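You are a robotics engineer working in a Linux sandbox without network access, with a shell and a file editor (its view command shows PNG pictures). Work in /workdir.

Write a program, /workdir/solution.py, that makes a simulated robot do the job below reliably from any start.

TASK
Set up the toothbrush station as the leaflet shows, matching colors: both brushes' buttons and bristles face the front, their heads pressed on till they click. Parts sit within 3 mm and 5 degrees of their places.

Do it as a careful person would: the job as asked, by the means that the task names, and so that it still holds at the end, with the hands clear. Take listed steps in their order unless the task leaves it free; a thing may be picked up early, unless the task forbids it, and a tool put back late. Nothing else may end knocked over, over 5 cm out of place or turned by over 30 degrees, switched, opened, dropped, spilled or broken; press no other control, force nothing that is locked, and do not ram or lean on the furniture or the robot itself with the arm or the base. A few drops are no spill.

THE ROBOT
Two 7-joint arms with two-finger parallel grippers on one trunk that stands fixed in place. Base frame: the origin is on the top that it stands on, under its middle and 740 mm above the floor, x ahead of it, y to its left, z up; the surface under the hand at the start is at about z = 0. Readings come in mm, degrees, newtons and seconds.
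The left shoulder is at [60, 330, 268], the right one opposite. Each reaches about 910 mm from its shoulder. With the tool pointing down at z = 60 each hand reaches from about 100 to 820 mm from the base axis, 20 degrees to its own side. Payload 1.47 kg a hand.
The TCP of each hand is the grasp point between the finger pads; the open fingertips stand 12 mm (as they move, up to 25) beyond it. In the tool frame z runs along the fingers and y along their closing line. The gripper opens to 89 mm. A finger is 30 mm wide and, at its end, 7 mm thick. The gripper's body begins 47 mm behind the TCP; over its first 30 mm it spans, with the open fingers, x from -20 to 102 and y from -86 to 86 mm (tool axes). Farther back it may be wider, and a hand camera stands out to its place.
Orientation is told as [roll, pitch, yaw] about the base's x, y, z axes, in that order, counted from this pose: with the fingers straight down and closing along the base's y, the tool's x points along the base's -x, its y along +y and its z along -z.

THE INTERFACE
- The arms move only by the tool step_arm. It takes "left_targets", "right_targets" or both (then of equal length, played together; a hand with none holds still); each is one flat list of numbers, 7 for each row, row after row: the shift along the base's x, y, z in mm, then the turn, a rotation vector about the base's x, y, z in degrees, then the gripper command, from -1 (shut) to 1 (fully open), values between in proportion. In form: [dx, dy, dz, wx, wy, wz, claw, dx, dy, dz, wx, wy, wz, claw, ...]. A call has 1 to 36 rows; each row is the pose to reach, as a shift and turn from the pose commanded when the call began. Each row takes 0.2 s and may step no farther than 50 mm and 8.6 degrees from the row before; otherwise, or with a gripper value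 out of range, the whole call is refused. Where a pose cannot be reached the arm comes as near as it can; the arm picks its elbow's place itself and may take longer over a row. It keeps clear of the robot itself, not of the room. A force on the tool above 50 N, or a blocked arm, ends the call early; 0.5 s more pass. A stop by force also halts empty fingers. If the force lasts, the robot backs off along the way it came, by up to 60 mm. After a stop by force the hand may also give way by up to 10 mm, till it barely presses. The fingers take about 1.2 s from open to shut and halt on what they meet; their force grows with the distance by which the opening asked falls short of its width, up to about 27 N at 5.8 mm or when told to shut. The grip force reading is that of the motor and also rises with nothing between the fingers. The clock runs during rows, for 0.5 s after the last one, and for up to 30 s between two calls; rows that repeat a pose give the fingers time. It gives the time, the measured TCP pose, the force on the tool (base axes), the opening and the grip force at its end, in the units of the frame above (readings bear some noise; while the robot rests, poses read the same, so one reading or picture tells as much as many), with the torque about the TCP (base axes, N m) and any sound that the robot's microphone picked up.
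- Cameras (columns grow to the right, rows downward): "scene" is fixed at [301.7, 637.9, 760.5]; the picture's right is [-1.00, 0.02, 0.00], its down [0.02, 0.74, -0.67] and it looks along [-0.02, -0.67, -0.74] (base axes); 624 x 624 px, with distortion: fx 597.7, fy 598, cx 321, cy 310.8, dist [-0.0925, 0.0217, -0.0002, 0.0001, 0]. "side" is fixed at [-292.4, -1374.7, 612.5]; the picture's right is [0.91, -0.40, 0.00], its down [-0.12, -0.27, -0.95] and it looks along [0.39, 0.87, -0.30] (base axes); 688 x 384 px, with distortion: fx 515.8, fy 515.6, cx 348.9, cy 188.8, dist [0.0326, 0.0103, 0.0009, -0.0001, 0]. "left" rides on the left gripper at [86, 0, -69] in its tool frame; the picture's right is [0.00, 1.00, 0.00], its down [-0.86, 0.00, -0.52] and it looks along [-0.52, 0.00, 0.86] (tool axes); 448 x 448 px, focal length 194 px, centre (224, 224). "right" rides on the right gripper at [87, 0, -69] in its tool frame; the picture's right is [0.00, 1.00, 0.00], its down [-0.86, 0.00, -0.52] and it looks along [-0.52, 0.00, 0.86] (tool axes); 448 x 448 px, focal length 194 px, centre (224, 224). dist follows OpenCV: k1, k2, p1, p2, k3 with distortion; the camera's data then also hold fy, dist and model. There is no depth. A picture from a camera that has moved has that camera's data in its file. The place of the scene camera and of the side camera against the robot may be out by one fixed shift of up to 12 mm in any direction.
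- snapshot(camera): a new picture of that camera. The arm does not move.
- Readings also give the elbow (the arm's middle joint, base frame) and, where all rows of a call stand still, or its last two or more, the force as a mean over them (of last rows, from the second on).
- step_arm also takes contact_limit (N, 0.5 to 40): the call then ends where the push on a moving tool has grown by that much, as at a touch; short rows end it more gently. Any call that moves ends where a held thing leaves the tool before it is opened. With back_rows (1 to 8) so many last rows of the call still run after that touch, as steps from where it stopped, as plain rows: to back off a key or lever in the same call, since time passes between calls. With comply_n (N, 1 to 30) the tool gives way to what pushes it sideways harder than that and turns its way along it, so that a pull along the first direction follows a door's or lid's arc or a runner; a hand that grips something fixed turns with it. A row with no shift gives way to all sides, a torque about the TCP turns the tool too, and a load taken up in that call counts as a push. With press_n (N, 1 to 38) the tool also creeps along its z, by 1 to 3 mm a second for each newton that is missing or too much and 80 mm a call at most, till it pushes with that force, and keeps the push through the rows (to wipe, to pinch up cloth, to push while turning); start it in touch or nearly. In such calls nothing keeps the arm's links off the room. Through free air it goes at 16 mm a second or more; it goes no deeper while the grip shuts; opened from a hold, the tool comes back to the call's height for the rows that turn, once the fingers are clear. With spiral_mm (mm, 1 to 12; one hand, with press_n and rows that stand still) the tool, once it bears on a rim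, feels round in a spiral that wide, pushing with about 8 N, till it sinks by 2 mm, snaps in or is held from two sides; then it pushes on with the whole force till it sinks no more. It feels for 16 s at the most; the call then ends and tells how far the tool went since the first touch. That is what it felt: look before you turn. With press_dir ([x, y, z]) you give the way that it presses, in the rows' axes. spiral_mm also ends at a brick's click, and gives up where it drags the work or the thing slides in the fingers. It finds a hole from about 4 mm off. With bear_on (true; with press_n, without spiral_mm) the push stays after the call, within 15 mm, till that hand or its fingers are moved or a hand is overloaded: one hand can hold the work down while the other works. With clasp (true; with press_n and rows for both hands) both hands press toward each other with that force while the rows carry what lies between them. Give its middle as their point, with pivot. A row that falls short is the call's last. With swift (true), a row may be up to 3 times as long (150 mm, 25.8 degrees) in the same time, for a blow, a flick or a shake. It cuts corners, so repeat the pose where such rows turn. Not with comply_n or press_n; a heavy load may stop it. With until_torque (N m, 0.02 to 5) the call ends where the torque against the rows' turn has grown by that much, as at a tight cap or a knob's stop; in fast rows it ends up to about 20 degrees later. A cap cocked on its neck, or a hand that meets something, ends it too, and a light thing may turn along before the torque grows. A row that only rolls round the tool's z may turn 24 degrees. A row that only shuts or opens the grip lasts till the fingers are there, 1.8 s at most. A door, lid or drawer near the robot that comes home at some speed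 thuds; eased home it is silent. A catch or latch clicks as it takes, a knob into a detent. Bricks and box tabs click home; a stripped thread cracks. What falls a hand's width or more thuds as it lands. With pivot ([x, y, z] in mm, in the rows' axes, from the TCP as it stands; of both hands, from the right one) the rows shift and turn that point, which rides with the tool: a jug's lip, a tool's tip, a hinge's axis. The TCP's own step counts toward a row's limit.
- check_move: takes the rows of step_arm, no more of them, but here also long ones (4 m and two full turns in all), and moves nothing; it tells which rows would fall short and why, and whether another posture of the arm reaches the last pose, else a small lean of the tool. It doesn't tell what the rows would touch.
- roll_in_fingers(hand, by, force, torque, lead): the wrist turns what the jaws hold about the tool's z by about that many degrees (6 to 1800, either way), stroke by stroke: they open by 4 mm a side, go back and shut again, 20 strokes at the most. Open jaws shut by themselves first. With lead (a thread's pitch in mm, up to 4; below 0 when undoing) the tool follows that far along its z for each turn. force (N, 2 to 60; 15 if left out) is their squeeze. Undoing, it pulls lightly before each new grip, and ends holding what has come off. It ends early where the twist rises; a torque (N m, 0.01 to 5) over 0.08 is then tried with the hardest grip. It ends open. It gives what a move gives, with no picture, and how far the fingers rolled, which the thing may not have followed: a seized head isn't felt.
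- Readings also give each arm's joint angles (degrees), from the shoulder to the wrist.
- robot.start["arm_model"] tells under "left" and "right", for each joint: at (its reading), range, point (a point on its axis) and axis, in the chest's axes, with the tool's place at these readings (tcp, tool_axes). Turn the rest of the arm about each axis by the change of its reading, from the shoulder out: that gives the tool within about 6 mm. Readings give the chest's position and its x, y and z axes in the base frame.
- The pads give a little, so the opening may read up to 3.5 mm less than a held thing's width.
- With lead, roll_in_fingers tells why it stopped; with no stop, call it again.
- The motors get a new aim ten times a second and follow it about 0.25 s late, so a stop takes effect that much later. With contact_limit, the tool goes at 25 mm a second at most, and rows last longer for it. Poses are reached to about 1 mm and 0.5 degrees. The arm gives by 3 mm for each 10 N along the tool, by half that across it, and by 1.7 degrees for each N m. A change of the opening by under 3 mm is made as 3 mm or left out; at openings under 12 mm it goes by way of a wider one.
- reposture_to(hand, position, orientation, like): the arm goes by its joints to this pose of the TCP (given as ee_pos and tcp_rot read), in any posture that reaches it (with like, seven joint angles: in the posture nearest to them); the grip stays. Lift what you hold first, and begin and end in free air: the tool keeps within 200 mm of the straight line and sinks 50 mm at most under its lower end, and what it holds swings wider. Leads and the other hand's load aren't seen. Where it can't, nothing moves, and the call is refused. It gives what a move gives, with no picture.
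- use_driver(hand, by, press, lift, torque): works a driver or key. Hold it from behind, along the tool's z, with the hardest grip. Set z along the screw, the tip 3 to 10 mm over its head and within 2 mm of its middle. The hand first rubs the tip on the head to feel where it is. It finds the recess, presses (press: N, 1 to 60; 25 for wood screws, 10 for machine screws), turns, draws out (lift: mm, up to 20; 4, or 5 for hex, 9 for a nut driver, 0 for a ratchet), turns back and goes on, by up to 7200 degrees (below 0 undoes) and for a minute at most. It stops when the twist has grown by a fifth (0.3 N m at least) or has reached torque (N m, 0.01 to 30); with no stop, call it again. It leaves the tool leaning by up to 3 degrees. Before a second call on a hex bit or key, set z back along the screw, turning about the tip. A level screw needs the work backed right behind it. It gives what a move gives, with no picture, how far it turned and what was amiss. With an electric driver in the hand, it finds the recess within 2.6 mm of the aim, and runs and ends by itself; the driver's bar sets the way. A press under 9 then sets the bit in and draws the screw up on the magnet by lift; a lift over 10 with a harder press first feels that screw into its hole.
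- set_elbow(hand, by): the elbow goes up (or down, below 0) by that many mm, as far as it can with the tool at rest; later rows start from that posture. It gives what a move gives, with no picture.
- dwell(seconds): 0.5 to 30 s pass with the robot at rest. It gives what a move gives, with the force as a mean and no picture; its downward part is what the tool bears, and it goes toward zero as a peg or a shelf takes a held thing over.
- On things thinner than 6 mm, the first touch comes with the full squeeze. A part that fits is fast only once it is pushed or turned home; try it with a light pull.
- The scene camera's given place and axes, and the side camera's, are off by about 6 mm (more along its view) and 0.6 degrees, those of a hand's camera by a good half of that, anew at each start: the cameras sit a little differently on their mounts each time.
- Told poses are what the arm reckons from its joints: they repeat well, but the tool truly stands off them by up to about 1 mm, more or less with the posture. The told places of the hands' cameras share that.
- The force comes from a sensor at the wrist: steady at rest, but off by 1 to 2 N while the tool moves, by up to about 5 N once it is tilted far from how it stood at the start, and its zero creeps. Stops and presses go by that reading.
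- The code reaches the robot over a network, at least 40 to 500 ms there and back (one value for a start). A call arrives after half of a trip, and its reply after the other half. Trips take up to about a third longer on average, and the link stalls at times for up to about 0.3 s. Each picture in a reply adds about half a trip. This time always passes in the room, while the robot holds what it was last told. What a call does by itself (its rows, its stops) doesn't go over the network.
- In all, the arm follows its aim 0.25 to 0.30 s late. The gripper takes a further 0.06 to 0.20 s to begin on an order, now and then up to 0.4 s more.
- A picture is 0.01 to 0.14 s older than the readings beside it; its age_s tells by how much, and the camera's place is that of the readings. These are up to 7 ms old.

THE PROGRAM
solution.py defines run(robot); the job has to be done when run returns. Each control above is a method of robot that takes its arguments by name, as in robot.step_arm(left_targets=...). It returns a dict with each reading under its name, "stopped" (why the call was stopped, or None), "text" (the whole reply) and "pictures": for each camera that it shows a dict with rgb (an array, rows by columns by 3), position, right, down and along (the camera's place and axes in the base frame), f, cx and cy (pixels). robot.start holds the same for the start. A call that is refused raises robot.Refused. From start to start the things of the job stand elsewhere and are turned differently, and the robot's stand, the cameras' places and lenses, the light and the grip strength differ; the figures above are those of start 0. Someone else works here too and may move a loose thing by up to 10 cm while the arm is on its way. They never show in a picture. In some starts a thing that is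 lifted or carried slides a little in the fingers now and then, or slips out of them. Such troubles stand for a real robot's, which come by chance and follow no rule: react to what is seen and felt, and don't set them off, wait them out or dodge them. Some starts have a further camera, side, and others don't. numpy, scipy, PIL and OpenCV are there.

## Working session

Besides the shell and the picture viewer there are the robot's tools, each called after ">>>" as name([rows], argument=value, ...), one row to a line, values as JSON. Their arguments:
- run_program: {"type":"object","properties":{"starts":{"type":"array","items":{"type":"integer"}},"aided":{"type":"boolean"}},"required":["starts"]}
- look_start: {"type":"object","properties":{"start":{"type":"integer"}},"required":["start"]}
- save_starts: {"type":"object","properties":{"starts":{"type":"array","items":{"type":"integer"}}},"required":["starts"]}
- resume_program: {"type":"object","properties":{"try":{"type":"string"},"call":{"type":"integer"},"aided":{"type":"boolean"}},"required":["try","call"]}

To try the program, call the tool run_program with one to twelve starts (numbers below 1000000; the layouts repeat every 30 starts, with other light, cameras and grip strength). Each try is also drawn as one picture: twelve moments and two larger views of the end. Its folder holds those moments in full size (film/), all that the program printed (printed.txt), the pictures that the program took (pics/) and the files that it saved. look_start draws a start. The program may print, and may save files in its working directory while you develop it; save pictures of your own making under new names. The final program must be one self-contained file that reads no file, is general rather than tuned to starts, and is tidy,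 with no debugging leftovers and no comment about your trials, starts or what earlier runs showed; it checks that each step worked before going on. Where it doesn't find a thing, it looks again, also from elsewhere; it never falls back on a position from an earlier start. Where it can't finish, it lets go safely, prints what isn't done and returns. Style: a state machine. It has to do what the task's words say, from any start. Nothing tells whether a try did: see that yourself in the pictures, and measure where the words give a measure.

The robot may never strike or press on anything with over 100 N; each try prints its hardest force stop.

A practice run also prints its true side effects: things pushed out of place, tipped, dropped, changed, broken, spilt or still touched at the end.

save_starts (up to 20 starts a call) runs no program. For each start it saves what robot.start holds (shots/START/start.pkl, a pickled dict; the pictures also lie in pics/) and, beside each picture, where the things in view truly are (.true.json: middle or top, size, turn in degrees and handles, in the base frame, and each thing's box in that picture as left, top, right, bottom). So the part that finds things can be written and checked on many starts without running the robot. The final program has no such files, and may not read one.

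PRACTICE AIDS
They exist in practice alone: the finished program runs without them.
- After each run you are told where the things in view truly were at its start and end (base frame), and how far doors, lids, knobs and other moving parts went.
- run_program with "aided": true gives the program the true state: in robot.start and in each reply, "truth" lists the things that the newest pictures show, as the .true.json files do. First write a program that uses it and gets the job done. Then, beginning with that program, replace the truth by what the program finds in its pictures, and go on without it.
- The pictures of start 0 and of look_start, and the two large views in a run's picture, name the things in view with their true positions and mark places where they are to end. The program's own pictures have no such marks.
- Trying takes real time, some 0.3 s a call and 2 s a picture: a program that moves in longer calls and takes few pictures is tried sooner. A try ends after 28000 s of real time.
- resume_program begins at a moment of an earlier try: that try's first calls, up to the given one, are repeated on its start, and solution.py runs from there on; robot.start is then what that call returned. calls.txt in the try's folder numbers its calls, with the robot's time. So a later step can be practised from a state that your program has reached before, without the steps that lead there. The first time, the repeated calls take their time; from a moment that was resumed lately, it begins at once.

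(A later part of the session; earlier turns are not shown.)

```bash
cd /workdir; cat src/c_sight.py
```

```text
# ---------------------------------------------------------------------- pictures

# Each material's log brightness, log red/green and log blue/green, counted from the board's.
# The first ten are told apart by their tint; the rest count as white.
COLOURS = {
    "white": (0.1, 0.135, 0.08), "board": (0, 0, 0), "glass": (-0.25, 0.0, 0.06), "lid": (-0.1, 0.05, 0.125),
    "red": (-0.85, 1.05, -0.06), "orange": (-0.5, 0.62, -0.55), "blue": (-0.85, -0.29, 0.6), "pink": (-0.55, 0.69, 0.31),
    "green": (-0.55, -0.36, -0.44), "yellow": (-0.25, 0.28, -0.78),
    "table": (0.25, 0.17, -0.02), "grey": (-0.6, 0.14, 0.14), "black": (-1.8, 0.13, 0.13),
    "steel": (-0.5, 0.15, 0.09), "tube": (-0.2, 0.06, 0.12), "lit": (0.95, 0.135, 0.08), "hidden": (0, 0, 0),
}
SPREADS = (0.05, 0.027, 0.027, 0.03, 0.09, 0.09, 0.1, 0.08, 0.07, 0.08)
MATERIALS = list(COLOURS)
PALETTE = np.array([COLOURS[m] for m in MATERIALS])
TINTS = len(SPREADS)
TINT_OF = np.array([m if m < TINTS else 0 for m in range(len(MATERIALS))])
WHITE, BOARD, GLASS, LID, TUBE, TABLE, HIDDEN = map(MATERIALS.index, "white board glass lid tube table hidden".split())


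def colour_features(rgb):
    log = np.log(np.maximum(rgb, 0) + 10.0)
    return np.stack([log.mean(-1), log[..., 0] - log[..., 1], log[..., 2] - log[..., 1]], -1)


def board_colour(rgb, guess):
    """The tint of the board: the common one nearest to the guess or, with no guess, the greenest common one."""
    features = colour_features(rgb[::3, ::3]).reshape(-1, 3)
    tints = features[(features[:, 0] > 4) & (abs(features[:, 1] - features[:, 2]) < 0.6), 1:]
    tint = guess if guess is not None else np.median(tints[np.argsort(tints.sum(1))[:len(tints) // 8]], 0)
    for _ in range(4):
        near = tints[np.linalg.norm(tints - tint, axis=1) < 0.05]
        if len(near) < 1500:
            break
        tint = near.mean(0)
    return tint


def tint_shares(rgb, balance):
    """For each tint, how likely each pixel shows it. Strong colours may be paler or deeper than listed."""
    from_white = colour_features(rgb)[..., 1:] - (balance + PALETTE[0, 1:]).astype(np.float32)
    red, blue = np.moveaxis(from_white, -1, 0) * np.clip((252 - rgb.min(-1)) / 25, 0, 1)
    likes = []
    for (a, b), spread in zip((PALETTE[:TINTS, 1:] - PALETTE[0, 1:]).tolist(), SPREADS):
        strength = a * a + b * b
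        share = np.clip((red * a + blue * b) / strength, 0.45, 1.4) if strength > 0.1 else 1
        miss = ((red - share * a) ** 2 + (blue - share * b) ** 2) / spread ** 2
        likes.append(np.square(np.square(np.square(1 / (1 + miss / 12)))) * (0.2 if strength > 0.1 else 1))
    shares = np.array(likes) / (sum(likes) + 1e-4)
    shares[[GLASS, LID]] = shares[GLASS] + shares[LID] + 0.35 * shares[WHITE]
    shares[GLASS] += 0.25 * shares[BOARD]
    return shares


class Camera:
    """What is learnt about a hand's camera: how it truly sits on its mount, and its colour cast."""

    def __init__(self):
        self.mount, self.balance = np.zeros(6), None


class View:
    """A picture from a hand's camera, taken with the tool at a known pose."""

    def __init__(self, camera, picture, tool, hands):
        self.camera, self.tool, self.hands = camera, tool, hands
        self.rgb = picture["rgb"].astype(np.float32)
        self.size = np.array(self.rgb.shape[1::-1])
        self.focal, self.centre = float(picture["f"]), np.array([picture["cx"], picture["cy"]]) - 0.5
        self.told = pose(picture["position"])
        self.told[:3, :3] = Rotation.from_matrix(
            np.array([picture["right"], picture["down"], picture["along"]]).T).as_matrix()
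        self.sway = np.zeros(4)
        self.balance = camera.balance = board_colour(self.rgb, camera.balance)

    @property
    def pose(self):
        return self.told @ pose(self.camera.mount[:3] + self.sway[:3], self.camera.mount[3:])

    @cached_property
    def tints(self):
        return tint_shares(cv2.GaussianBlur(self.rgb, (0, 0), 0.7), self.balance)

    def frame_of(self, thing):
        """The frame in which a thing's pose is kept."""
        return self.tool if thing.holder else SAME

    def pixels(self, local):
        return self.centre + self.focal * local[..., :2] / np.maximum(local[..., 2:], 1)

    def colours(self, pixels):
        flat = pixels.reshape(len(pixels), -1, 2).astype(np.float32)
        found = cv2.remap(self.rgb, flat[..., 0], flat[..., 1], cv2.INTER_CUBIC, borderMode=cv2.BORDER_REPLICATE)
        return found.reshape(*pixels.shape[:-1], 3)

    def cast(self, pixels, things):
        """What should show at these pixels: its distance, its material and its solid's id."""
        rays = unit(np.hstack([(pixels - self.centre) / self.focal, np.ones((len(pixels), 1))]))
        depth, material, solid_id = np.full(len(rays), np.inf), np.full(len(rays), TABLE), np.zeros(len(rays), int)
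        eye = self.pose
        for solids, place in self.hands + [(t.solids, self.frame_of(t) @ t.pose) for t in things]:
            local = inverse(place) @ eye
            turned = rays @ local[:3, :3].T
            for solid in solids:
                found = solid.hit(local[:3, 3], turned)
                nearer = found < depth
                depth[nearer], material[nearer], solid_id[nearer] = (
                    found[nearer], MATERIALS.index(solid.material), id(solid))
        return depth, material, solid_id


# ---------------------------------------------------------------------- fitting outlines to edges

# The visible edge samples of a thing in a view: the points, how a shift of each moves it across its edge
# (camera axes), its miss in pixels, its length, its clearness, the step in brightness and the outward side.
Edges = namedtuple("Edges", "points slopes miss length clear step outward")


def expected_edges(view, thing, things):
    """The samples of a thing's outline that should show, with the change of colour across each."""
    place = inverse(view.pose) @ view.frame_of(thing) @ thing.pose
    eye = inverse(place)[:3, 3]
    chosen = [(s, s.outline(eye)) for s in thing.solids]
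    points = apply(place, np.vstack([s.points[shows] for s, shows in chosen]))
    spans = np.vstack([s.spans[shows] for s, shows in chosen]) @ place[:3, :3].T
    owner = np.concatenate([np.full(shows.sum(), id(s)) for s, shows in chosen])
    at, along = view.pixels(points), view.pixels(points + spans / 2) - view.pixels(points - spans / 2)
    keep = (at > 5).all(1) & (at < view.size - 6).all(1) & (points[:, 2] > 20) & (np.hypot(*along.T) > 0.2)
    points, owner, at, along = points[keep], owner[keep], at[keep], along[keep]
    across = unit(along[:, ::-1] * (-1, 1))
    depth, material, solid = (column.reshape(4, -1) for column in view.cast(
        np.vstack([at + across * step for step in (-0.4, 0.4, -1.6, 1.6)]), things))
    own = solid[:2] == owner
    keep = own.any(0) & (own | (depth[:2] > np.linalg.norm(points, axis=1) - 2.5)).all(0)
    keep &= (material[:2] == material[2:]).all(0) & (material != HIDDEN).all(0)
    keep &= (material[0] != material[1]) & (own | (material[:2] != GLASS)).all(0)
    change, outward = PALETTE[material[1]] - PALETTE[material[0]], 1.0 * own[0] - own[1]
    return points[keep], at[keep], along[keep], change[keep], outward[keep]


def find_edges(view, thing, things, reach):
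    """Looks for each expected edge within reach pixels of where it should be."""
    points, at, along, change, outward = expected_edges(view, thing, things)
    if not len(points):
        return None
    length, along = np.minimum(np.hypot(*along.T), 3), unit(along)
    across, rows = along[:, ::-1] * (-1, 1), np.arange(len(at))
    steps = np.arange(-reach - 1, reach + 1.01, 0.25)
    lines = at[:, None] + steps[:, None] * across[:, None]
    profile = np.mean([view.colours(lines + side * along[:, None]) for side in (-0.8, 0, 0.8)], 0)
    features = colour_features(profile)
    rise = features[:, 8:] - features[:, :-8]
    tint = change[:, 1:] / np.maximum(np.linalg.norm(change[:, 1:], axis=1), 0.08)[:, None]
    score = (rise[..., 1:] * tint[:, None]).sum(-1) + np.where(
        abs(change[:, :1]) > 0.65, 0.5 * rise[..., 0] * np.sign(change[:, :1]), 0.2 * abs(rise[..., 0]))
    best = (score * np.exp(-0.5 * (steps[4:-4] / reach) ** 2)).argmax(1)
    level = (profile * unit(profile[rows, best + 8] - profile[rows, best])[:, None]).sum(-1)
    steep, miss = np.maximum(level[:, 4:] - level[:, :-4], 0) ** 2 + 1e-9, steps[4:-4][best]
    for _ in range(4):
        weight = steep * np.exp(-0.5 * (steps[2:-2] - miss[:, None]) ** 2)
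        miss = (weight * steps[2:-2]).sum(1) / weight.sum(1)
    slopes = np.column_stack([across, -(across * points[:, :2]).sum(1) / points[:, 2]]) * view.focal / points[:, 2:]
    clear = np.clip((score[rows, best] - 0.02) / 0.06, 0, 1)
    return Edges(points, slopes, miss, length, clear, np.tanh(2 * rise[rows, best, 0]), outward)


# How far a pose may be off, as shifts along and turns about the axes of the frame that it is kept in.
LEVEL = (10, 10, 0.5, 0.2, 0.2, 20)
ANYHOW = (10, 10, 4, 10, 10, 20)
MOUNT = (4, 4, 6, 0.4, 0.4, 0.4)
# A view may be off by a shift in mm; bright patches and whole things may look larger by some pixels.
SWAY = (0.5, 0.5, 0.5, 0.3)
SWELL = 0.25

Match = namedtuple("Match", "share length")


def edge_rates(view, thing, edges, part, unknowns):
    """How each edge sample moves with the unknowns of a fit."""
    eye = inverse(view.frame_of(thing)) @ view.pose
    slopes, arms = edges.slopes @ eye[:3, :3].T, apply(eye, edges.points) - apply(thing.pose, thing.pivot)
    rates = np.zeros((len(slopes), unknowns))
    rates[:, part[thing]] = np.column_stack([slopes, np.radians(np.cross(arms, slopes)), edges.outward])
    rates[:, part[view]] = np.column_stack([-edges.slopes, edges.step])
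    if view.camera in part:
        rates[:, part[view.camera]] = -np.hstack([edges.slopes, np.radians(np.cross(edges.points, edges.slopes))])
    return rates


def firmness_of(thing, sigmas):
    """How firmly a fit keeps to a pose. A faced thing may spin about its own axis as about the frame's z."""
    axis = np.r_[0, 0, 0, thing.pose[:3, 2], 0]
    firmness = np.linalg.inv(np.diag(np.square(sigmas)) + np.outer(axis, axis) * sigmas[5] ** 2)
    return firmness if thing.faced else firmness + 100 * np.outer(axis, axis)


def fit(doubts, views, things, cameras=(), reaches=(5, 3, 1.5)):
    """Shifts the things in doubts, and the mounts of these cameras, till the outlines lie on the edges.

    Gives for each thing the share of its outline that was found, and that outline's length in pixels.
    """
    before = {thing: thing.pose for thing in doubts}
    sigmas = {thing: (*doubt, SWELL) for thing, doubt in doubts.items()}
    sigmas |= {camera: MOUNT for camera in cameras} | {view: SWAY for view in views}
    ends = np.cumsum([len(sigma) for sigma in sigmas.values()])
    part = {key: slice(end - len(sigma), end) for (key, sigma), end in zip(sigmas.items(), ends)}
    firmness = 1 / np.concatenate(list(sigmas.values())) ** 2
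    for reach in reaches:
        seen = [(view, thing, find_edges(view, thing, things, reach)) for view in views for thing in doubts]
        seen = [(thing, edges, edge_rates(view, thing, edges, part, ends[-1]), edges.miss - view.sway[3] * edges.step)
                for view, thing, edges in seen if edges]
        drift = [np.r_[apply(t.pose, t.pivot) - apply(before[t], t.pivot), turn_between(before[t], t.pose), 0] for t in doubts]
        tether, change = np.diag(firmness), np.zeros(ends[-1])
        for thing in doubts:
            tether[part[thing], part[thing]] = firmness_of(thing, sigmas[thing])
        homeward = -tether @ np.concatenate(drift + [c.mount for c in cameras] + [v.sway for v in views])
        for width in reach * np.array([0.8, 0.5, 0.35, 0.35]):
            stiffness, pull = tether.copy(), homeward.copy()
            for _, edges, rates, miss in seen:
                weight = edges.length * edges.clear / (1 + ((miss - rates @ change) / width) ** 2) ** 2
                stiffness += rates.T @ (rates * weight[:, None])
                pull += rates.T @ (weight * miss)
            change = np.linalg.solve(stiffness, pull)
        for thing in doubts:
            place, step = apply(thing.pose, thing.pivot), change[part[thing]]
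            thing.pose = pose(place + step[:3], step[3:6]) @ pose(-place) @ thing.pose
        for camera in cameras:
            camera.mount = camera.mount + change[part[camera]]
        for view in views:
            view.sway = view.sway + change[part[view]]
    tally = {thing: np.zeros(2) for thing in doubts}
    for thing, edges, rates, miss in seen:
        tally[thing] += (edges.length * edges.clear) @ (abs(miss - rates @ change) < 0.9), edges.length.sum()
    return {thing: Match(found / (length + 10), length) for thing, (found, length) in tally.items()}


# ---------------------------------------------------------------------- searching by colour

class Evidence:
    """Says how well poses of a thing agree with the colours in some views, beside the things known already."""
    STRIDE = 3

    def __init__(self, views, known):
        self.views, self.layers = views, []
        for view in views:
            columns, rows = (np.arange(1, n + 2, self.STRIDE) for n in view.size)
            grid = np.stack(np.meshgrid(columns, rows), -1)
            depth, material, _ = (a.reshape(grid.shape[:2]) for a in view.cast(grid.reshape(-1, 2), known))
            self.layers.append((depth.astype(np.float32), np.where(material == HIDDEN, -1, TINT_OF[material])))

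    def at(self, index, local, tint, cap=0.1):
        """From -1 to 1 for points in a view's camera frame: whether their pixels have this tint.

        It is no more than cap where what lies behind may have that tint too.
        """
        view, (depth, backdrop) = self.views[index], self.layers[index]
        x, y, z = local
        scale = np.float32(view.focal) / np.maximum(z, 1)
        u, v = (x * scale + np.float32(view.centre[0] + 0.5)), (y * scale + np.float32(view.centre[1] + 0.5))
        shows = (z > 20) & (u > 0) & (v > 0) & (u < view.size[0]) & (v < view.size[1])
        u, v = (u * shows).astype(np.int32), (v * shows).astype(np.int32)
        cell = v // self.STRIDE * depth.shape[1] + u // self.STRIDE
        shows &= (depth.take(cell) + 12) ** 2 > x * x + y * y + z * z
        value, behind = 2 * view.tints.take((tint * view.size[1] + v) * view.size[0] + u) - 1, backdrop.take(cell)
        shows &= (behind != GLASS) & (behind != LID) | (tint <= LID)
        return np.where((behind == tint) | (behind < 0), np.minimum(value, cap), value) * shows, shows

    def of_points(self, points, tint):
        return sum(self.at(index, apply(inverse(view.pose), points).T, tint)[0] for index, view in enumerate(self.views))

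    def of_poses(self, thing, poses, only=None, of_mark=False):
        """For each pose, the summed evidence of the thing's probes and how many of them show."""
        points, normals, tints = thing.probes(only)
        total = count = 0
        for index, view in enumerate(self.views):
            places = (inverse(view.pose) @ view.frame_of(thing) @ poses).astype(np.float32)
            turns, shifts = places[:, :3, :3], places[:, :3, 3]
            local = (turns.transpose(1, 0, 2).reshape(-1, 3) @ points.T).reshape(3, len(poses), -1) + shifts.T[..., None]
            toward = -np.einsum("nij,ni->nj", turns, shifts) @ normals.T - (points * normals).sum(1)
            facing = np.maximum(toward / np.linalg.norm(local, axis=0) - 0.3, 0) / len(points) if of_mark else toward > 0
            value, shows = self.at(index, local, tints, 1 if of_mark else 0.1)
            total, count = total + (value * facing).sum(1), count + (shows * facing).sum(1)
        return total, count

    def agreement(self, thing):
        total, count = self.of_poses(thing, thing.pose[None])
        return float(total[0] / (count[0] + 15))

    def denies(self, thing):
        """Whether the colours plainly speak against a thing's pose, both all over it and on its key solid."""
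        tallies = [self.of_poses(thing, thing.pose[None], only) for only in (None, thing.key)]
        return all(count[0] > 20 and total[0] < -0.6 * count[0] for total, count in tallies)

    def climb(self, thing, spread, rounds=5):
        """Moves a thing to the best pose nearby; it may shift, and turn about its pivot, by about spread."""
        random, mean, spread = np.random.default_rng(0), np.zeros(6), np.array(spread, float)
        about = apply(thing.pose, thing.pivot)
        for _ in range(rounds):
            tries = mean + spread * random.standard_normal((240, 6))
            tries[0] = mean
            poses = np.tile(SAME, (len(tries), 1, 1))
            poses[:, :3, :3] = Rotation.from_rotvec(tries[:, 3:], degrees=True).as_matrix()
            poses[:, :3, 3] = tries[:, :3] + about - poses[:, :3, :3] @ about
            best = tries[np.argsort(-self.of_poses(thing, poses @ thing.pose)[0])[:24]]
            mean, spread = best.mean(0), 0.8 * best.std(0) + 0.2 * spread
        thing.pose = pose(mean[:3] + about, mean[3:]) @ pose(-about) @ thing.pose

    def face(self, thing, gain=0):
        """Spins a thing about its own axis to where its mark shows best, if that is better by this gain.

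        It gives how well the mark then shows: above 0 where it is seen, below 0 where it should show and doesn't.
        """
        poses = thing.pose @ np.array([spin(Z, angle) for angle in range(0, 360, 6)])
        scores = self.of_poses(thing, poses, thing.mark, of_mark=True)[0]
        scores = (2 * scores + np.roll(scores, 1) + np.roll(scores, -1)) / 4
        best = scores.argmax() if scores.max() >= max(scores[0] + gain, gain / 3) else 0
        thing.pose = poses[best]
        return scores[best]

    def right_end(self, thing):
        """Turns a lying timer end over end if its sand shows at the other end."""
        poses = thing.pose, thing.reversed
        warmth = 0
        for view in self.views:
            pixels = view.pixels(apply(inverse(view.pose), [apply(place, thing.sand) for place in poses]))
            if (view.cast(pixels, [thing])[1] == TUBE).all() and ((pixels > 0) & (pixels < view.size)).all():
                warmth += np.diff(colour_features(view.colours(pixels)) @ (0, 1, -1))[0]
        thing.pose = poses[int(warmth > 0)]

    def improved(self, thing, guess):
        """The best pose near a guess."""
        thing.pose, grain = guess, thing.grain
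        self.climb(thing, (grain, grain, 0, 0, 0, 8 * thing.faced) if lean(guess) < 1 else (grain, grain, 4, 10, 10, 10))
        if thing.mark:
            self.face(thing)
        return thing.pose

    def line_guesses(self, thing, area, floor, count):
        """The level poses at which a thing's lit faces best match the lines that the views show at their height."""
        points, spans = np.vstack([s.points for s in thing.lit]), np.vstack([s.spans for s in thing.lit])
        axes = [np.arange(low - 20, high + 20, 2.0) for low, high in zip(*area)]
        plane = np.stack(np.meshgrid(*axes, [floor + points[:, 2].mean()]), -1)[:, :, 0]
        lines = 0
        for view, (depth, _) in zip(self.views, self.layers):
            local = apply(inverse(view.pose), plane)
            pixels = view.pixels(local)
            light = colour_features(view.colours(pixels))[..., 0]
            rise = cv2.Sobel(light, -1, 1, 0) + 1j * cv2.Sobel(light, -1, 0, 1)
            shows = (local[..., 2] > 20) & (pixels > 2).all(-1) & (pixels < view.size - 3).all(-1)
            column, row = np.moveaxis((pixels * shows[..., None] + 0.5).astype(int) // self.STRIDE, -1, 0)
            shows &= depth[row, column] > np.linalg.norm(local, axis=-1)
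            lines = lines - shows * rise ** 2 / (abs(rise) ** 2 + 0.3)
        lines = [cv2.GaussianBlur(part.astype(np.float32), (0, 0), 1.5) for part in (lines.real, lines.imag)]
        scores = []
        for yaw in range(0, 360, 5):
            cells = np.round(apply(spin(Z, yaw), points - thing.middle)[:, :2] / 2).astype(int) + 40
            stencil = np.zeros((81, 81), np.complex64)
            np.add.at(stencil, tuple(cells.T[::-1]), (apply(spin(Z, yaw), unit(spans)) @ (1, 1j, 0)) ** 2)
            scores.append(cv2.filter2D(lines[0], -1, stencil.real) + cv2.filter2D(lines[1], -1, stencil.imag))
        scores, plane, found = np.array(scores)[:, 28:-28, 28:-28], plane[28:-28, 28:-28], []
        for _ in range(count):
            turn, row, column = np.unravel_index(scores.argmax(), scores.shape)
            found.append(pose((*plane[row, column, :2], floor), Z * 5 * turn) @ pose(-thing.middle * (1, 1, 0)))
            scores[np.arange(turn - 6, turn + 7) % 72, max(row - 8, 0):row + 9, max(column - 8, 0):column + 9] = -np.inf
        return found

    def colour_guesses(self, thing, area, floor, tilt, count):
        """The likeliest distinct poses of a thing that rests within an area, each with its score.

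        A patch of the right colour counts for more the better it stands out from what is round it.
        """
        turns = resting_turns(thing, tilt)
        height = floor + np.median(turns[:, 2, :3] @ thing.key.middle + turns[:, 2, 3])
        grid = np.stack(np.meshgrid(*(np.arange(low, high, thing.grain) for low, high in zip(*area)), [height]), -1)
        likely = self.of_points(grid.reshape(-1, 3), TINT_OF[MATERIALS.index(thing.key.material)])
        likely, blur = likely.reshape(grid.shape[:2]), thing.key.radius / thing.grain / 3
        likely = cv2.GaussianBlur(likely, (0, 0), blur) - 0.7 * cv2.GaussianBlur(likely, (0, 0), 4 * blur)
        peaks = np.flatnonzero(likely == cv2.dilate(likely, np.ones((5, 5))))
        peaks = peaks[np.argsort(-likely.ravel()[peaks])[:10 if len(turns) < 50 else 4]]
        around = np.array([(i, j, 0) for i in (-1, 0, 1) for j in (-1, 0, 1)]) * thing.grain
        places = (grid.reshape(-1, 3)[peaks, None] + around).reshape(-1, 3) * (1, 1, 0) + floor * Z
        poses = np.repeat(turns[None], len(places), 0)
        poses[..., :3, 3] += places[:, None]
        poses = poses.reshape(-1, 4, 4)
        scores, found = self.of_poses(thing, poses)[0] + 100 * likely.ravel()[peaks].repeat(len(around) * len(turns)), []
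        marks = poses[:, :3, :3] @ thing.corners[::len(thing.corners) // 7].T + poses[:, :3, 3:]
        for _ in range(count):
            best = scores.argmax()
            found.append((scores[best], poses[best]))
            scores = np.where(np.linalg.norm(marks - marks[best], axis=1).mean(1) < 4 * thing.grain, -np.inf, scores)
        return found


def resting_turns(thing, tilt):
    """Ways for a thing to rest on z = 0 at this tilt, with its key solid over the origin."""
    if tilt in (0, 180):
        turns = [spin(Z, yaw) @ spin(Y, tilt) for yaw in range(0, 360, 15 if thing.faced else 360)]
    else:
        turns = [spin(Z, way) @ spin(Y, tilt) @ spin(Z, yaw)
                 for way in range(0, 360, 15) for yaw in range(0, 360, 90 if thing.faced else 360)]
    for turn in turns:
        turn[:3, 3] = *-apply(turn, thing.key.middle)[:2], -apply(turn, thing.corners)[:, 2].min()
    return np.array(turns)
```

```bash
cd /workdir; cat src/d_scene.py src/e_arms.py
```

```text
# ---------------------------------------------------------------------- where things are

# How far a held part may be off in the tool frame: as it was gripped, and after sliding between the pads.
GRIPPED = (1, 0.3, 0.7, 0.7, 2.5, 3)
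SLID = (4, 0.3, 6, 0.7, 8, 5)
# How far the base, and a part that stands in its seat, may be from where they were seen last.
STEADY = (0.7, 0.7, 0.4, 0.05, 0.05, 0.2)
SEATED = (2, 2, 0.5, 1, 1, 4)
# How well a button or bristles have to show to count as seen.
PLAIN_MARK = 0.08

# How far a part is from its seat: short of it along the way in, beside that way, leaning and spun.
Offset = namedtuple("Offset", "short beside lean spun")


class Scene:
    """The board, the base and the parts, each with its pose once it has been found."""

    def __init__(self):
        self.board, self.base = make_board(), make_base()
        self.parts = make_parts(self.base)
        self.last_seen, self.alarms, self.walls, self.pegs = {}, [], [], []

    def known(self, *but):
        return [t for t in (self.board, self.base, *self.parts) if t.pose is not None and t not in but]

    def missing(self):
        """The things to be looked for, the largest first."""
        return sorted((t for t in (self.base, *self.parts) if t.pose is None), key=lambda t: (bool(t.seat), -t.key.radius))

    def unknown_height(self):
        """How high the things reach whose places are not known."""
        adrift = [part.pose[2, 3] + part.high[2] for part in self.parts if part.placed and self.base.pose is None]
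        return max([0] + adrift + [STANDING + thing.high[2] for thing in self.missing()])

    def floor(self, point):
        """The height of what a thing at this place stands on."""
        if self.base.pose is not None and (abs(apply(inverse(self.base.pose), point)[:2]) < (50, 130)).all():
            return self.base.pose[2, 3] + BASE_TOP
        return BOARD_TOP * (abs(apply(inverse(self.board.pose), point)[:2]) < BOARD_HALF).all()

    def seat_pose(self, part):
        """Where a part belongs, facing the base's front."""
        return pose(apply(part.seat.on.pose, part.seat.at)) @ pose(-self.base.pose[:3, 3]) @ self.base.pose

    def offset(self, part, place):
        local = inverse(self.seat_pose(part)) @ place
        short = -local[:3, 3] @ part.seat.way
        return Offset(short, np.linalg.norm(local[:3, 3] + short * part.seat.way), lean(local),
                      abs(lean_and_yaw(local)[1]) * part.faced)

    def is_engaged(self, part):
        """Whether a part has begun to enter its seat."""
        if part.seat.on.pose is None or self.base.pose is None:
            return False
        off = self.offset(part, part.pose)
        return -4 < off.short < part.seat.length - 2 and off.beside < 5 and off.lean < 7

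    def stage_pose(self, part):
        """Where a part that slides in is first laid on the board, before its slot."""
        return self.seat_pose(part) @ pose(-part.seat.way * part.seat.hover - Z * part.seat.at[2])

    def is_staged(self, part):
        if not part.slides or self.base.pose is None:
            return False
        return distance(part.pose, self.stage_pose(part)) < 9 and angle_between(part.pose, self.stage_pose(part)) < 6

    def is_in_place(self, part, slack=0.0):
        if not self.is_engaged(part) or part.clicks and not part.clicked:
            return False
        off = self.offset(part, part.pose)
        return max(abs(off.short), off.beside) < 3 + slack and max(off.lean, off.spun) < 3.5 + slack + 3 * part.clicks

    def is_bare(self, part):
        """Whether a part is not under the cover."""
        covers = [t for t in self.known(part) if t.key.material == "lid"]
        return all(np.linalg.norm((cover.centre - part.centre)[:2]) > 25 for cover in covers)

    def forget(self, thing):
        """Drops a thing's pose. Parts that are seated keep theirs, and follow once the base is found again."""
        self.last_seen[thing] = thing.pose
        thing.pose, thing.holder, thing.placed, thing.pivot = None, None, False, thing.middle

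    def carry_along(self, before):
        """Moves the seated parts as the base has moved from this pose."""
        for part in self.parts:
            if part.placed:
                part.pose = self.base.pose @ inverse(before) @ part.pose

    def find_board(self, views):
        self.board.pose, evidence = pose((350, 0, BOARD_TOP)), Evidence(views, [])
        for spread in (90, 40):
            evidence.climb(self.board, (spread, spread, 0, 0, 0, spread / 20), 6)
        if fit({self.board: LEVEL}, views, [self.board], reaches=(12, 8, 5, 3))[self.board].share < 0.15:
            self.board.pose = None

    def calibrate(self, views, things, reaches):
        """Fits the cameras' mounts together with these things."""
        cameras = list({view.camera: None for view in views})
        doubts = {thing: LEVEL if lean(thing.pose) < 1 else ANYHOW for thing in things}
        fit(doubts, views, self.known(), cameras, reaches)
        self.refine(self.board, views, LEVEL, (6, 3))
        self.walls = make_walls(self.board)

    def refine(self, thing, views, doubt, reaches=(5, 3, 1.5)):
        """Fits one thing and says how well it matches, leaving the views as they were."""
        sways = [view.sway for view in views]
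        match = fit({thing: doubt}, views, self.known(), reaches=reaches)[thing]
        for view, sway in zip(views, sways):
            view.sway = sway
        return match

    def settle(self, thing, views, floor):
        """Fits a guess at a thing's pose and gives its match.

        What nearly stands is taken to stand, and what dips into its floor is taken to rest on it.
        """
        if thing is not self.base and (len(views) > 2 or lean(thing.pose) > 1 or thing.lit):
            match = self.refine(thing, views, ANYHOW, (6, 4, 3, 2))
            rise = np.radians(lean(thing.pose)) * np.ptp(thing.corners[:, :2], axis=0).max()
            dip = self.floor(thing.centre) - apply(thing.pose, thing.corners)[:, 2].min()
            if rise < 3.5 and abs(thing.pose[2, 3] - floor) < 5:
                level = pose((*thing.centre[:2], floor), Z * lean_and_yaw(thing.pose)[1])
                thing.pose = level @ pose(-thing.middle * (1, 1, 0))
            elif 1 < dip < 6:
                thing.pose = raised(thing.pose, dip)
            else:
                return match
        return self.refine(thing, views, LEVEL, (6, 3, 1.5))

    def is_possible(self, thing):
        """Whether a part keeps out of the table, the board and the base's body, or the base has kept its heading."""
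        if thing is self.base:
            return angle_between(thing.pose, self.last_seen.get(thing, thing.pose)) < 90
        points = apply(thing.pose, thing.cloud())
        rooms = [wall.room(points) for wall in self.walls[:2]]
        if self.base.pose is not None and not thing.slides:
            rooms.append(self.base.bulk.room(apply(inverse(self.base.pose), points)))
        return np.min(rooms) > -6

    def guesses(self, thing, evidence, area):
        """Batches of guesses at a thing's pose, each with its floor: standing first, then in every way it can rest."""
        top = BOARD_TOP + BASE_TOP
        rests = [[(STANDING, 0)], [(BOARD_TOP, 90), (BOARD_TOP, 180), (0, 0), (0, 90), (top, 0), (top, 90)]]
        for height in (STANDING / 2, STANDING, 0) if thing.lit else ():
            yield [(STANDING, guess) for guess in evidence.line_guesses(thing, area, height, 3)]
        for ways in rests if thing.seat else rests[:1]:
            found = [(score, floor, guess) for floor, tilt in ways
                     for score, guess in evidence.colour_guesses(thing, area, floor, tilt, 2)]
            if thing.seat and thing.seat.on.pose is not None and self.base.pose is not None:
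                seat = self.seat_pose(thing)
                found += [(np.inf, seat[2, 3], seat)] * int(evidence.of_poses(thing, seat[None])[0][0] > 0)
            found = sorted(found, key=lambda guess: -guess[0])[:len(ways) // 2 + 2]
            found += [(0, floor, thing.reversed) for _, floor, thing.pose in found if thing.mark and lean(thing.pose) > 45][:2]
            yield [(floor, evidence.improved(thing, guess)) for _, floor, guess in found]

    def area(self, near):
        """The corners of where a hand could take a thing, on the board and before it: all, or near one place."""
        low, high = self.board.centre[:2] - BOARD_HALF - (135, 15), self.board.centre[:2] + BOARD_HALF + 15
        if near is None:
            return low, high
        return np.clip(np.clip(near[:2], low, high) + [[-200], [200]], low, high)

    def locate(self, thing, views, near=None, wary=False):
        """Looks for a thing and says whether it was found. When wary, a leaning pose has to match well."""
        area = self.area(near)
        evidence, best, found = Evidence(views, self.known(thing)), 0.75 if wary else 0.68, None
        for batch in self.guesses(thing, evidence, area):
            for floor, thing.pose in batch:
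                match = self.settle(thing, views, floor)
                score = match.share + evidence.agreement(thing)
                share, length = (0.62, 100) if wary and lean(thing.pose) > 1 else (0.42, 40)
                inside = np.allclose(np.clip(thing.centre[:2], *area), thing.centre[:2], atol=30)
                if inside and match.share > share and match.length > length and score > best and self.is_possible(thing):
                    best, found = score, thing.pose
            if best > 0.9:
                break
        thing.pose = found
        if found is None:
            return False
        if thing.mark:
            thing.mark_seen = evidence.face(thing, 0.06) > PLAIN_MARK
        elif thing.tapered and (lean(found) > 45 or thing in self.last_seen):
            self.best_fit(thing, views, ANYHOW if 1 < lean(found) < 179 else LEVEL, thing.reversed)
        elif thing.sand is not None and lean(found) > 120:
            thing.pose = thing.reversed
        elif thing.sand is not None and lean(found) > 60:
            evidence.right_end(thing)
        if not thing.faced:
            tilt, way = lean(thing.pose), np.degrees(np.arctan2(thing.pose[1, 2], thing.pose[0, 2]))
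            thing.pose = pose(thing.pose[:3, 3]) @ spin(Z, way * (tilt > 1)) @ spin(Y, tilt)
        if thing.seat:
            thing.placed = self.is_in_place(thing, 1.5)
        elif thing in self.last_seen:
            self.carry_along(self.last_seen[thing])
        return True

    def best_fit(self, thing, views, doubt, *others):
        """Fits a thing from its pose and from these others, searching narrowly and widely, and keeps the best."""
        tries = []
        for thing.pose, reaches in itertools.product((thing.pose, *others), ((2.5, 1.5), (7, 4, 2.5, 1.5))):
            tries.append((self.refine(thing, views, doubt, reaches), thing.pose))
        match, thing.pose = max(tries, key=lambda each: each[0].share)
        return match

    def confirm(self, thing, view, doubt):
        """Measures a thing afresh; False if the view doesn't show it where it is thought to be.

        A mark near the axis tells little of a small spin, so such a spin is believed only in part.
        """
        before, evidence = thing.pose, Evidence([view], self.known(thing))
        if thing.mark:
            self.best_fit(thing, [view], doubt)
            thing.mark_seen &= evidence.face(thing, 0.06) > -PLAIN_MARK / 2
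        others = [thing.reversed] if thing.tapered and lean(before) > 45 else []
        if self.best_fit(thing, [view], doubt, *others).share < 0.4 or evidence.agreement(thing) < -0.25:
            thing.pose = before
            return False
        if thing.mark:
            spun, noise = lean_and_yaw(inverse(before) @ thing.pose)[1], 40 / thing.mark.middle[0]
            thing.pose = thing.pose @ spin(Z, -spun * noise ** 2 / (spun ** 2 + noise ** 2))
        return True

    def read_mark(self, thing, views):
        """Tells which way a thing faces, and says whether its mark was seen."""
        thing.mark_seen = Evidence(views, self.known(thing)).face(thing) > PLAIN_MARK
        self.refine(thing, views, SEATED, (2.5, 1.5))
        return thing.mark_seen

    def distrust(self, thing, view):
        """Forgets a thing that a view doesn't show in its place, unless such a view has misled about it before."""
        if any(other is thing and distance(place, thing.pose) < 4 and distance(tool, view.tool) < 25
               for other, place, tool in self.alarms):
            return False
        self.alarms.append((thing, thing.pose, view.tool))
        self.forget(thing)
        return True

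    def has_left(self, thing, view, evidence):
        """Whether a view shows that a thing is no longer where it was. The base is checked the most closely."""
        if thing is not self.base and not evidence.denies(thing):
            return False
        before = thing.pose
        match = self.best_fit(thing, [view], LEVEL)
        shifted = distance(before, thing.pose) > 3 or angle_between(before, thing.pose) > 1.5
        thing.pose = before
        if thing is self.base:
            return match.length > 200 and match.share < 0.42 or match.length > 400 and shifted
        return match.share < 0.55

    def notice_moves(self, view):
        """Forgets each thing that a view shows to have left its place, and says whether there was one."""
        evidence = Evidence([view], self.known())
        gone = [t for t in self.known(self.board) if not t.holder and self.has_left(t, view, evidence)]
        return any([self.distrust(thing, view) for thing in gone])

    def search(self, views, near, wary):
        """Brings all up to date from views round a place: what has left, where the base is, and what was missing."""
        for view in views:
            self.notice_moves(view)
        before = self.base.pose
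        if before is not None:
            match = self.best_fit(self.base, views, LEVEL)
            if match.length < 1500 or match.share < 0.7:
                self.base.pose = before
            self.carry_along(before)
        for thing in self.missing():
            self.locate(thing, views, near, wary)

    def measure_held(self, part, hold, view):
        """Measures how a part sits in the fingers, against its seat; False if the view doesn't show it there."""
        gripped, evidence = part.pose, Evidence([view], self.known(part))
        best, start, doubt, twist = 0, gripped, None, np.r_[np.ones(5), 0.03 if hold.flat else 1]
        for spread, handicap in ((None, 0), ((4, 0, 6, 0, 6, 5), 0.1), ((10, 0, 14, 0, 30, 10), 0.2)):
            part.pose, trial = gripped, twist * (SLID if spread else GRIPPED)
            if spread:
                evidence.climb(part, twist * spread, 6)
            match = self.refine(part, [view], trial, (4, 2.5, 1.5))
            score = match.share + 0.5 * evidence.agreement(part) - handicap
            if match.share > 0.35 and score > best:
                best, start, doubt = score, part.pose if spread else gripped, trial
        part.pose = start
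        if best:
            self.fit_against_seat(part, doubt, view)
        return best > 0

    def fit_against_seat(self, part, doubt, view):
        """Fits a held part and its seat together. The base keeps its pose: what it seems to be off is the hand's."""
        before = self.base.pose
        fit({part: doubt, part.seat.on: SEATED, self.base: STEADY}, [view], self.known(), reaches=(4, 2.5, 1.5))
        back, self.base.pose = before @ inverse(self.base.pose), before
        part.pose = inverse(view.tool) @ back @ view.tool @ part.pose
        if part.clicks:
            part.seat.on.pose = back @ part.seat.on.pose


# ---------------------------------------------------------------------- the arms

WIDE_OPEN = 88.8
ROWS_A_CALL = 36
BEHIND_TOOL = (0, 0, -246.8)


class Halted(Exception):
    """A move through free air ended before its goal."""


def rows_through(start, path, stride):
    """Poses along a path, no farther apart than one row may go."""
    rows = []
    for goal in path:
        count = int(np.ceil(max(distance(start, goal) / stride, angle_between(start, goal) / 8, 1)))
        rows += [blend(start, goal, (i + 1) / count) for i in range(count)]
        start = goal
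    return rows


class Arm:
    """One arm with its gripper and camera. It keeps track of the pose that is commanded: its aim."""

    def __init__(self, robot, readings, name, side):
        self.robot, self.readings, self.name, self.side = robot, readings, name, side
        self.shoulder = np.add(readings["chest position"], readings["arm_model"][name]["point"][1])
        self.camera = Camera()
        self.aim, self.opening = self.tool, self.gap

    @property
    def tool(self):
        roll, pitch, yaw = self.readings[self.name + "_tcp_rot"]
        return tool_pose(self.readings[self.name + "_ee_pos"], yaw, pitch, roll)

    @property
    def gap(self):
        return self.readings[self.name + "_finger_gap"]

    def wrist(self, tool):
        """For a tool pose: where the forearm ends, and the axis of the joint there."""
        behind = apply(tool, BEHIND_TOOL)
        axis = unit(np.cross(tool[:3, 2], behind - self.shoulder))
        return behind + 76 * np.cross(tool[:3, 2], axis), axis

    def wrist_room(self, tool, cloud):
        """The gap between the wrist's housing and a cloud of points."""
        middle, axis = self.wrist(tool)
        along = np.clip((cloud - middle) @ axis, -60, 60)
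        return np.linalg.norm(cloud - middle - along[:, None] * axis, axis=1).min(initial=np.inf) - 50

    def posture(self, tool):
        """For a tool pose: its tip, its yaw without wrapping, how far the wrist is wound, and the arm's stretch."""
        tip, yaw = lean_and_yaw(tool @ DOWN)
        x, y, _ = apply(tool, BEHIND_TOOL) - self.shoulder
        bearing = np.degrees(np.arctan2(y, x))
        winding = nearest_turn(self.side * (yaw - bearing), 165)
        return tip, bearing + self.side * winding, winding, np.linalg.norm(self.wrist(tool)[0] - self.shoulder)

    def strain(self, tool):
        """How hard a tool pose is for this arm; inf if it is out of reach."""
        tip, _, winding, stretch = self.posture(tool)
        if not 145 < stretch < 635:
            return np.inf
        return (np.linalg.norm(tip) / 8 + max(0, 12 - winding, winding - 320) / 3
                + max(0, 200 - stretch, stretch - 480) / 15 + max(0, self.shoulder[0] - apply(tool, BEHIND_TOOL)[0]))

    def sweep(self, start, goal, stride, present=False):
        """Poses from start to goal, with the wrist turning the way that its range allows."""
        (tip0, yaw0, winding, _), (tip1, yaw1, _, _) = self.posture(start), self.posture(goal)
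        if present:
            wound = self.readings[self.name + "_joint angles"][6] + 180
            yaw0 += self.side * (nearest_turn(winding, wound) - winding)
        count = int(max(distance(start, goal) / stride, np.linalg.norm([*tip1 - tip0, yaw1 - yaw0]) / 7.5)) + 1
        return [pose(start[:3, 3] * (1 - s) + goal[:3, 3] * s, tip0 * (1 - s) + tip1 * s)
                @ spin(Z, yaw0 * (1 - s) + yaw1 * s) @ DOWN for s in np.linspace(0, 1, count + 1)]

    def targets(self, rows):
        """Poses as rows for the robot. A turn that passes half a circle goes on the same way round."""
        claw, turn, flat = np.clip(2 * self.opening / WIDE_OPEN - 1, -1, 1), np.zeros(3), []
        for row in rows:
            short = turn_between(self.aim, row)
            ways = short + np.outer((0, -360, 360), unit(short))
            turn = ways[np.linalg.norm(ways - turn, axis=1).argmin()]
            flat += map(float, (*(row - self.aim)[:3, 3], *turn, claw))
        return {self.name + "_targets": flat}

    def reachable(self, rows):
        """How many of these poses, one after the other, the robot expects to reach."""
        try:
            short = re.search(r"fall short\D*(\d+)", self.robot.check_move(**self.targets(rows))["text"])
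        except self.robot.Refused:
            return len(rows) - 1
        return int(short[1]) - 1 if short else len(rows)

    def reaches(self, goal):
        rows = self.sweep(self.aim, goal, 50, present=True)[5::5] + [goal]
        return self.reachable(rows) == len(rows)

    def play(self, rows, **options):
        reply = self.robot.step_arm(**self.targets(rows), **options)
        self.readings.update(reply)
        self.aim = rows[-1]
        return reply

    def move(self, path, stride=45):
        """Goes along a path through free air."""
        rows = rows_through(self.aim, path + path[-1:], stride)
        while rows:
            count = next((i for i, row in enumerate(rows) if i == ROWS_A_CALL or angle_between(self.aim, row) > 165), None)
            stopped = self.play(rows[:count])["stopped"]
            rows = rows[count:] if count else []
            if stopped or distance(self.aim, self.tool) > 8 or angle_between(self.aim, self.tool) > 4:
                self.aim = self.tool
                raise Halted
        self.take_stock()

    def take_stock(self):
        """With nothing pushing on the tool, it stands where it was sent."""
        self.aim = blend(self.aim, self.tool, np.clip(distance(self.aim, self.tool) / 2, 0.3, 1))

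    def push(self, path, limit, stride=4):
        """Feels its way along a short path till the push has grown by limit newtons, and gives the reply."""
        start, goal = [self.aim, *path][-2:]
        way = (goal - start)[:3, 3]
        rows = rows_through(self.aim, path, max(stride, np.linalg.norm(way) / 24))
        reply = self.play(rows[:ROWS_A_CALL], contact_limit=limit)
        if reply["stopped"]:
            on_the_way = blend(start, goal, (self.tool - start)[:3, 3] @ way / max(way @ way, 1e-6))
            self.aim = on_the_way if distance(on_the_way, self.tool) < 3 else self.tool
        elif "out of reach" in reply["text"]:
            self.aim = self.tool
        return reply

    def set_opening(self, opening):
        """Opens or shuts the fingers, after easing off any push that is left."""
        if distance(self.aim, self.tool) > 2:
            self.play([self.tool] * 2)
        self.opening = opening
        self.play([self.aim])
        if opening:
            self.take_stock()

    def lift_elbow(self):
        height = self.readings[self.name + "_elbow"][2]
        if height < 380:
            try:
                self.readings.update(self.robot.set_elbow(hand=self.name, by=480 - height))
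            except self.robot.Refused:
                pass
```

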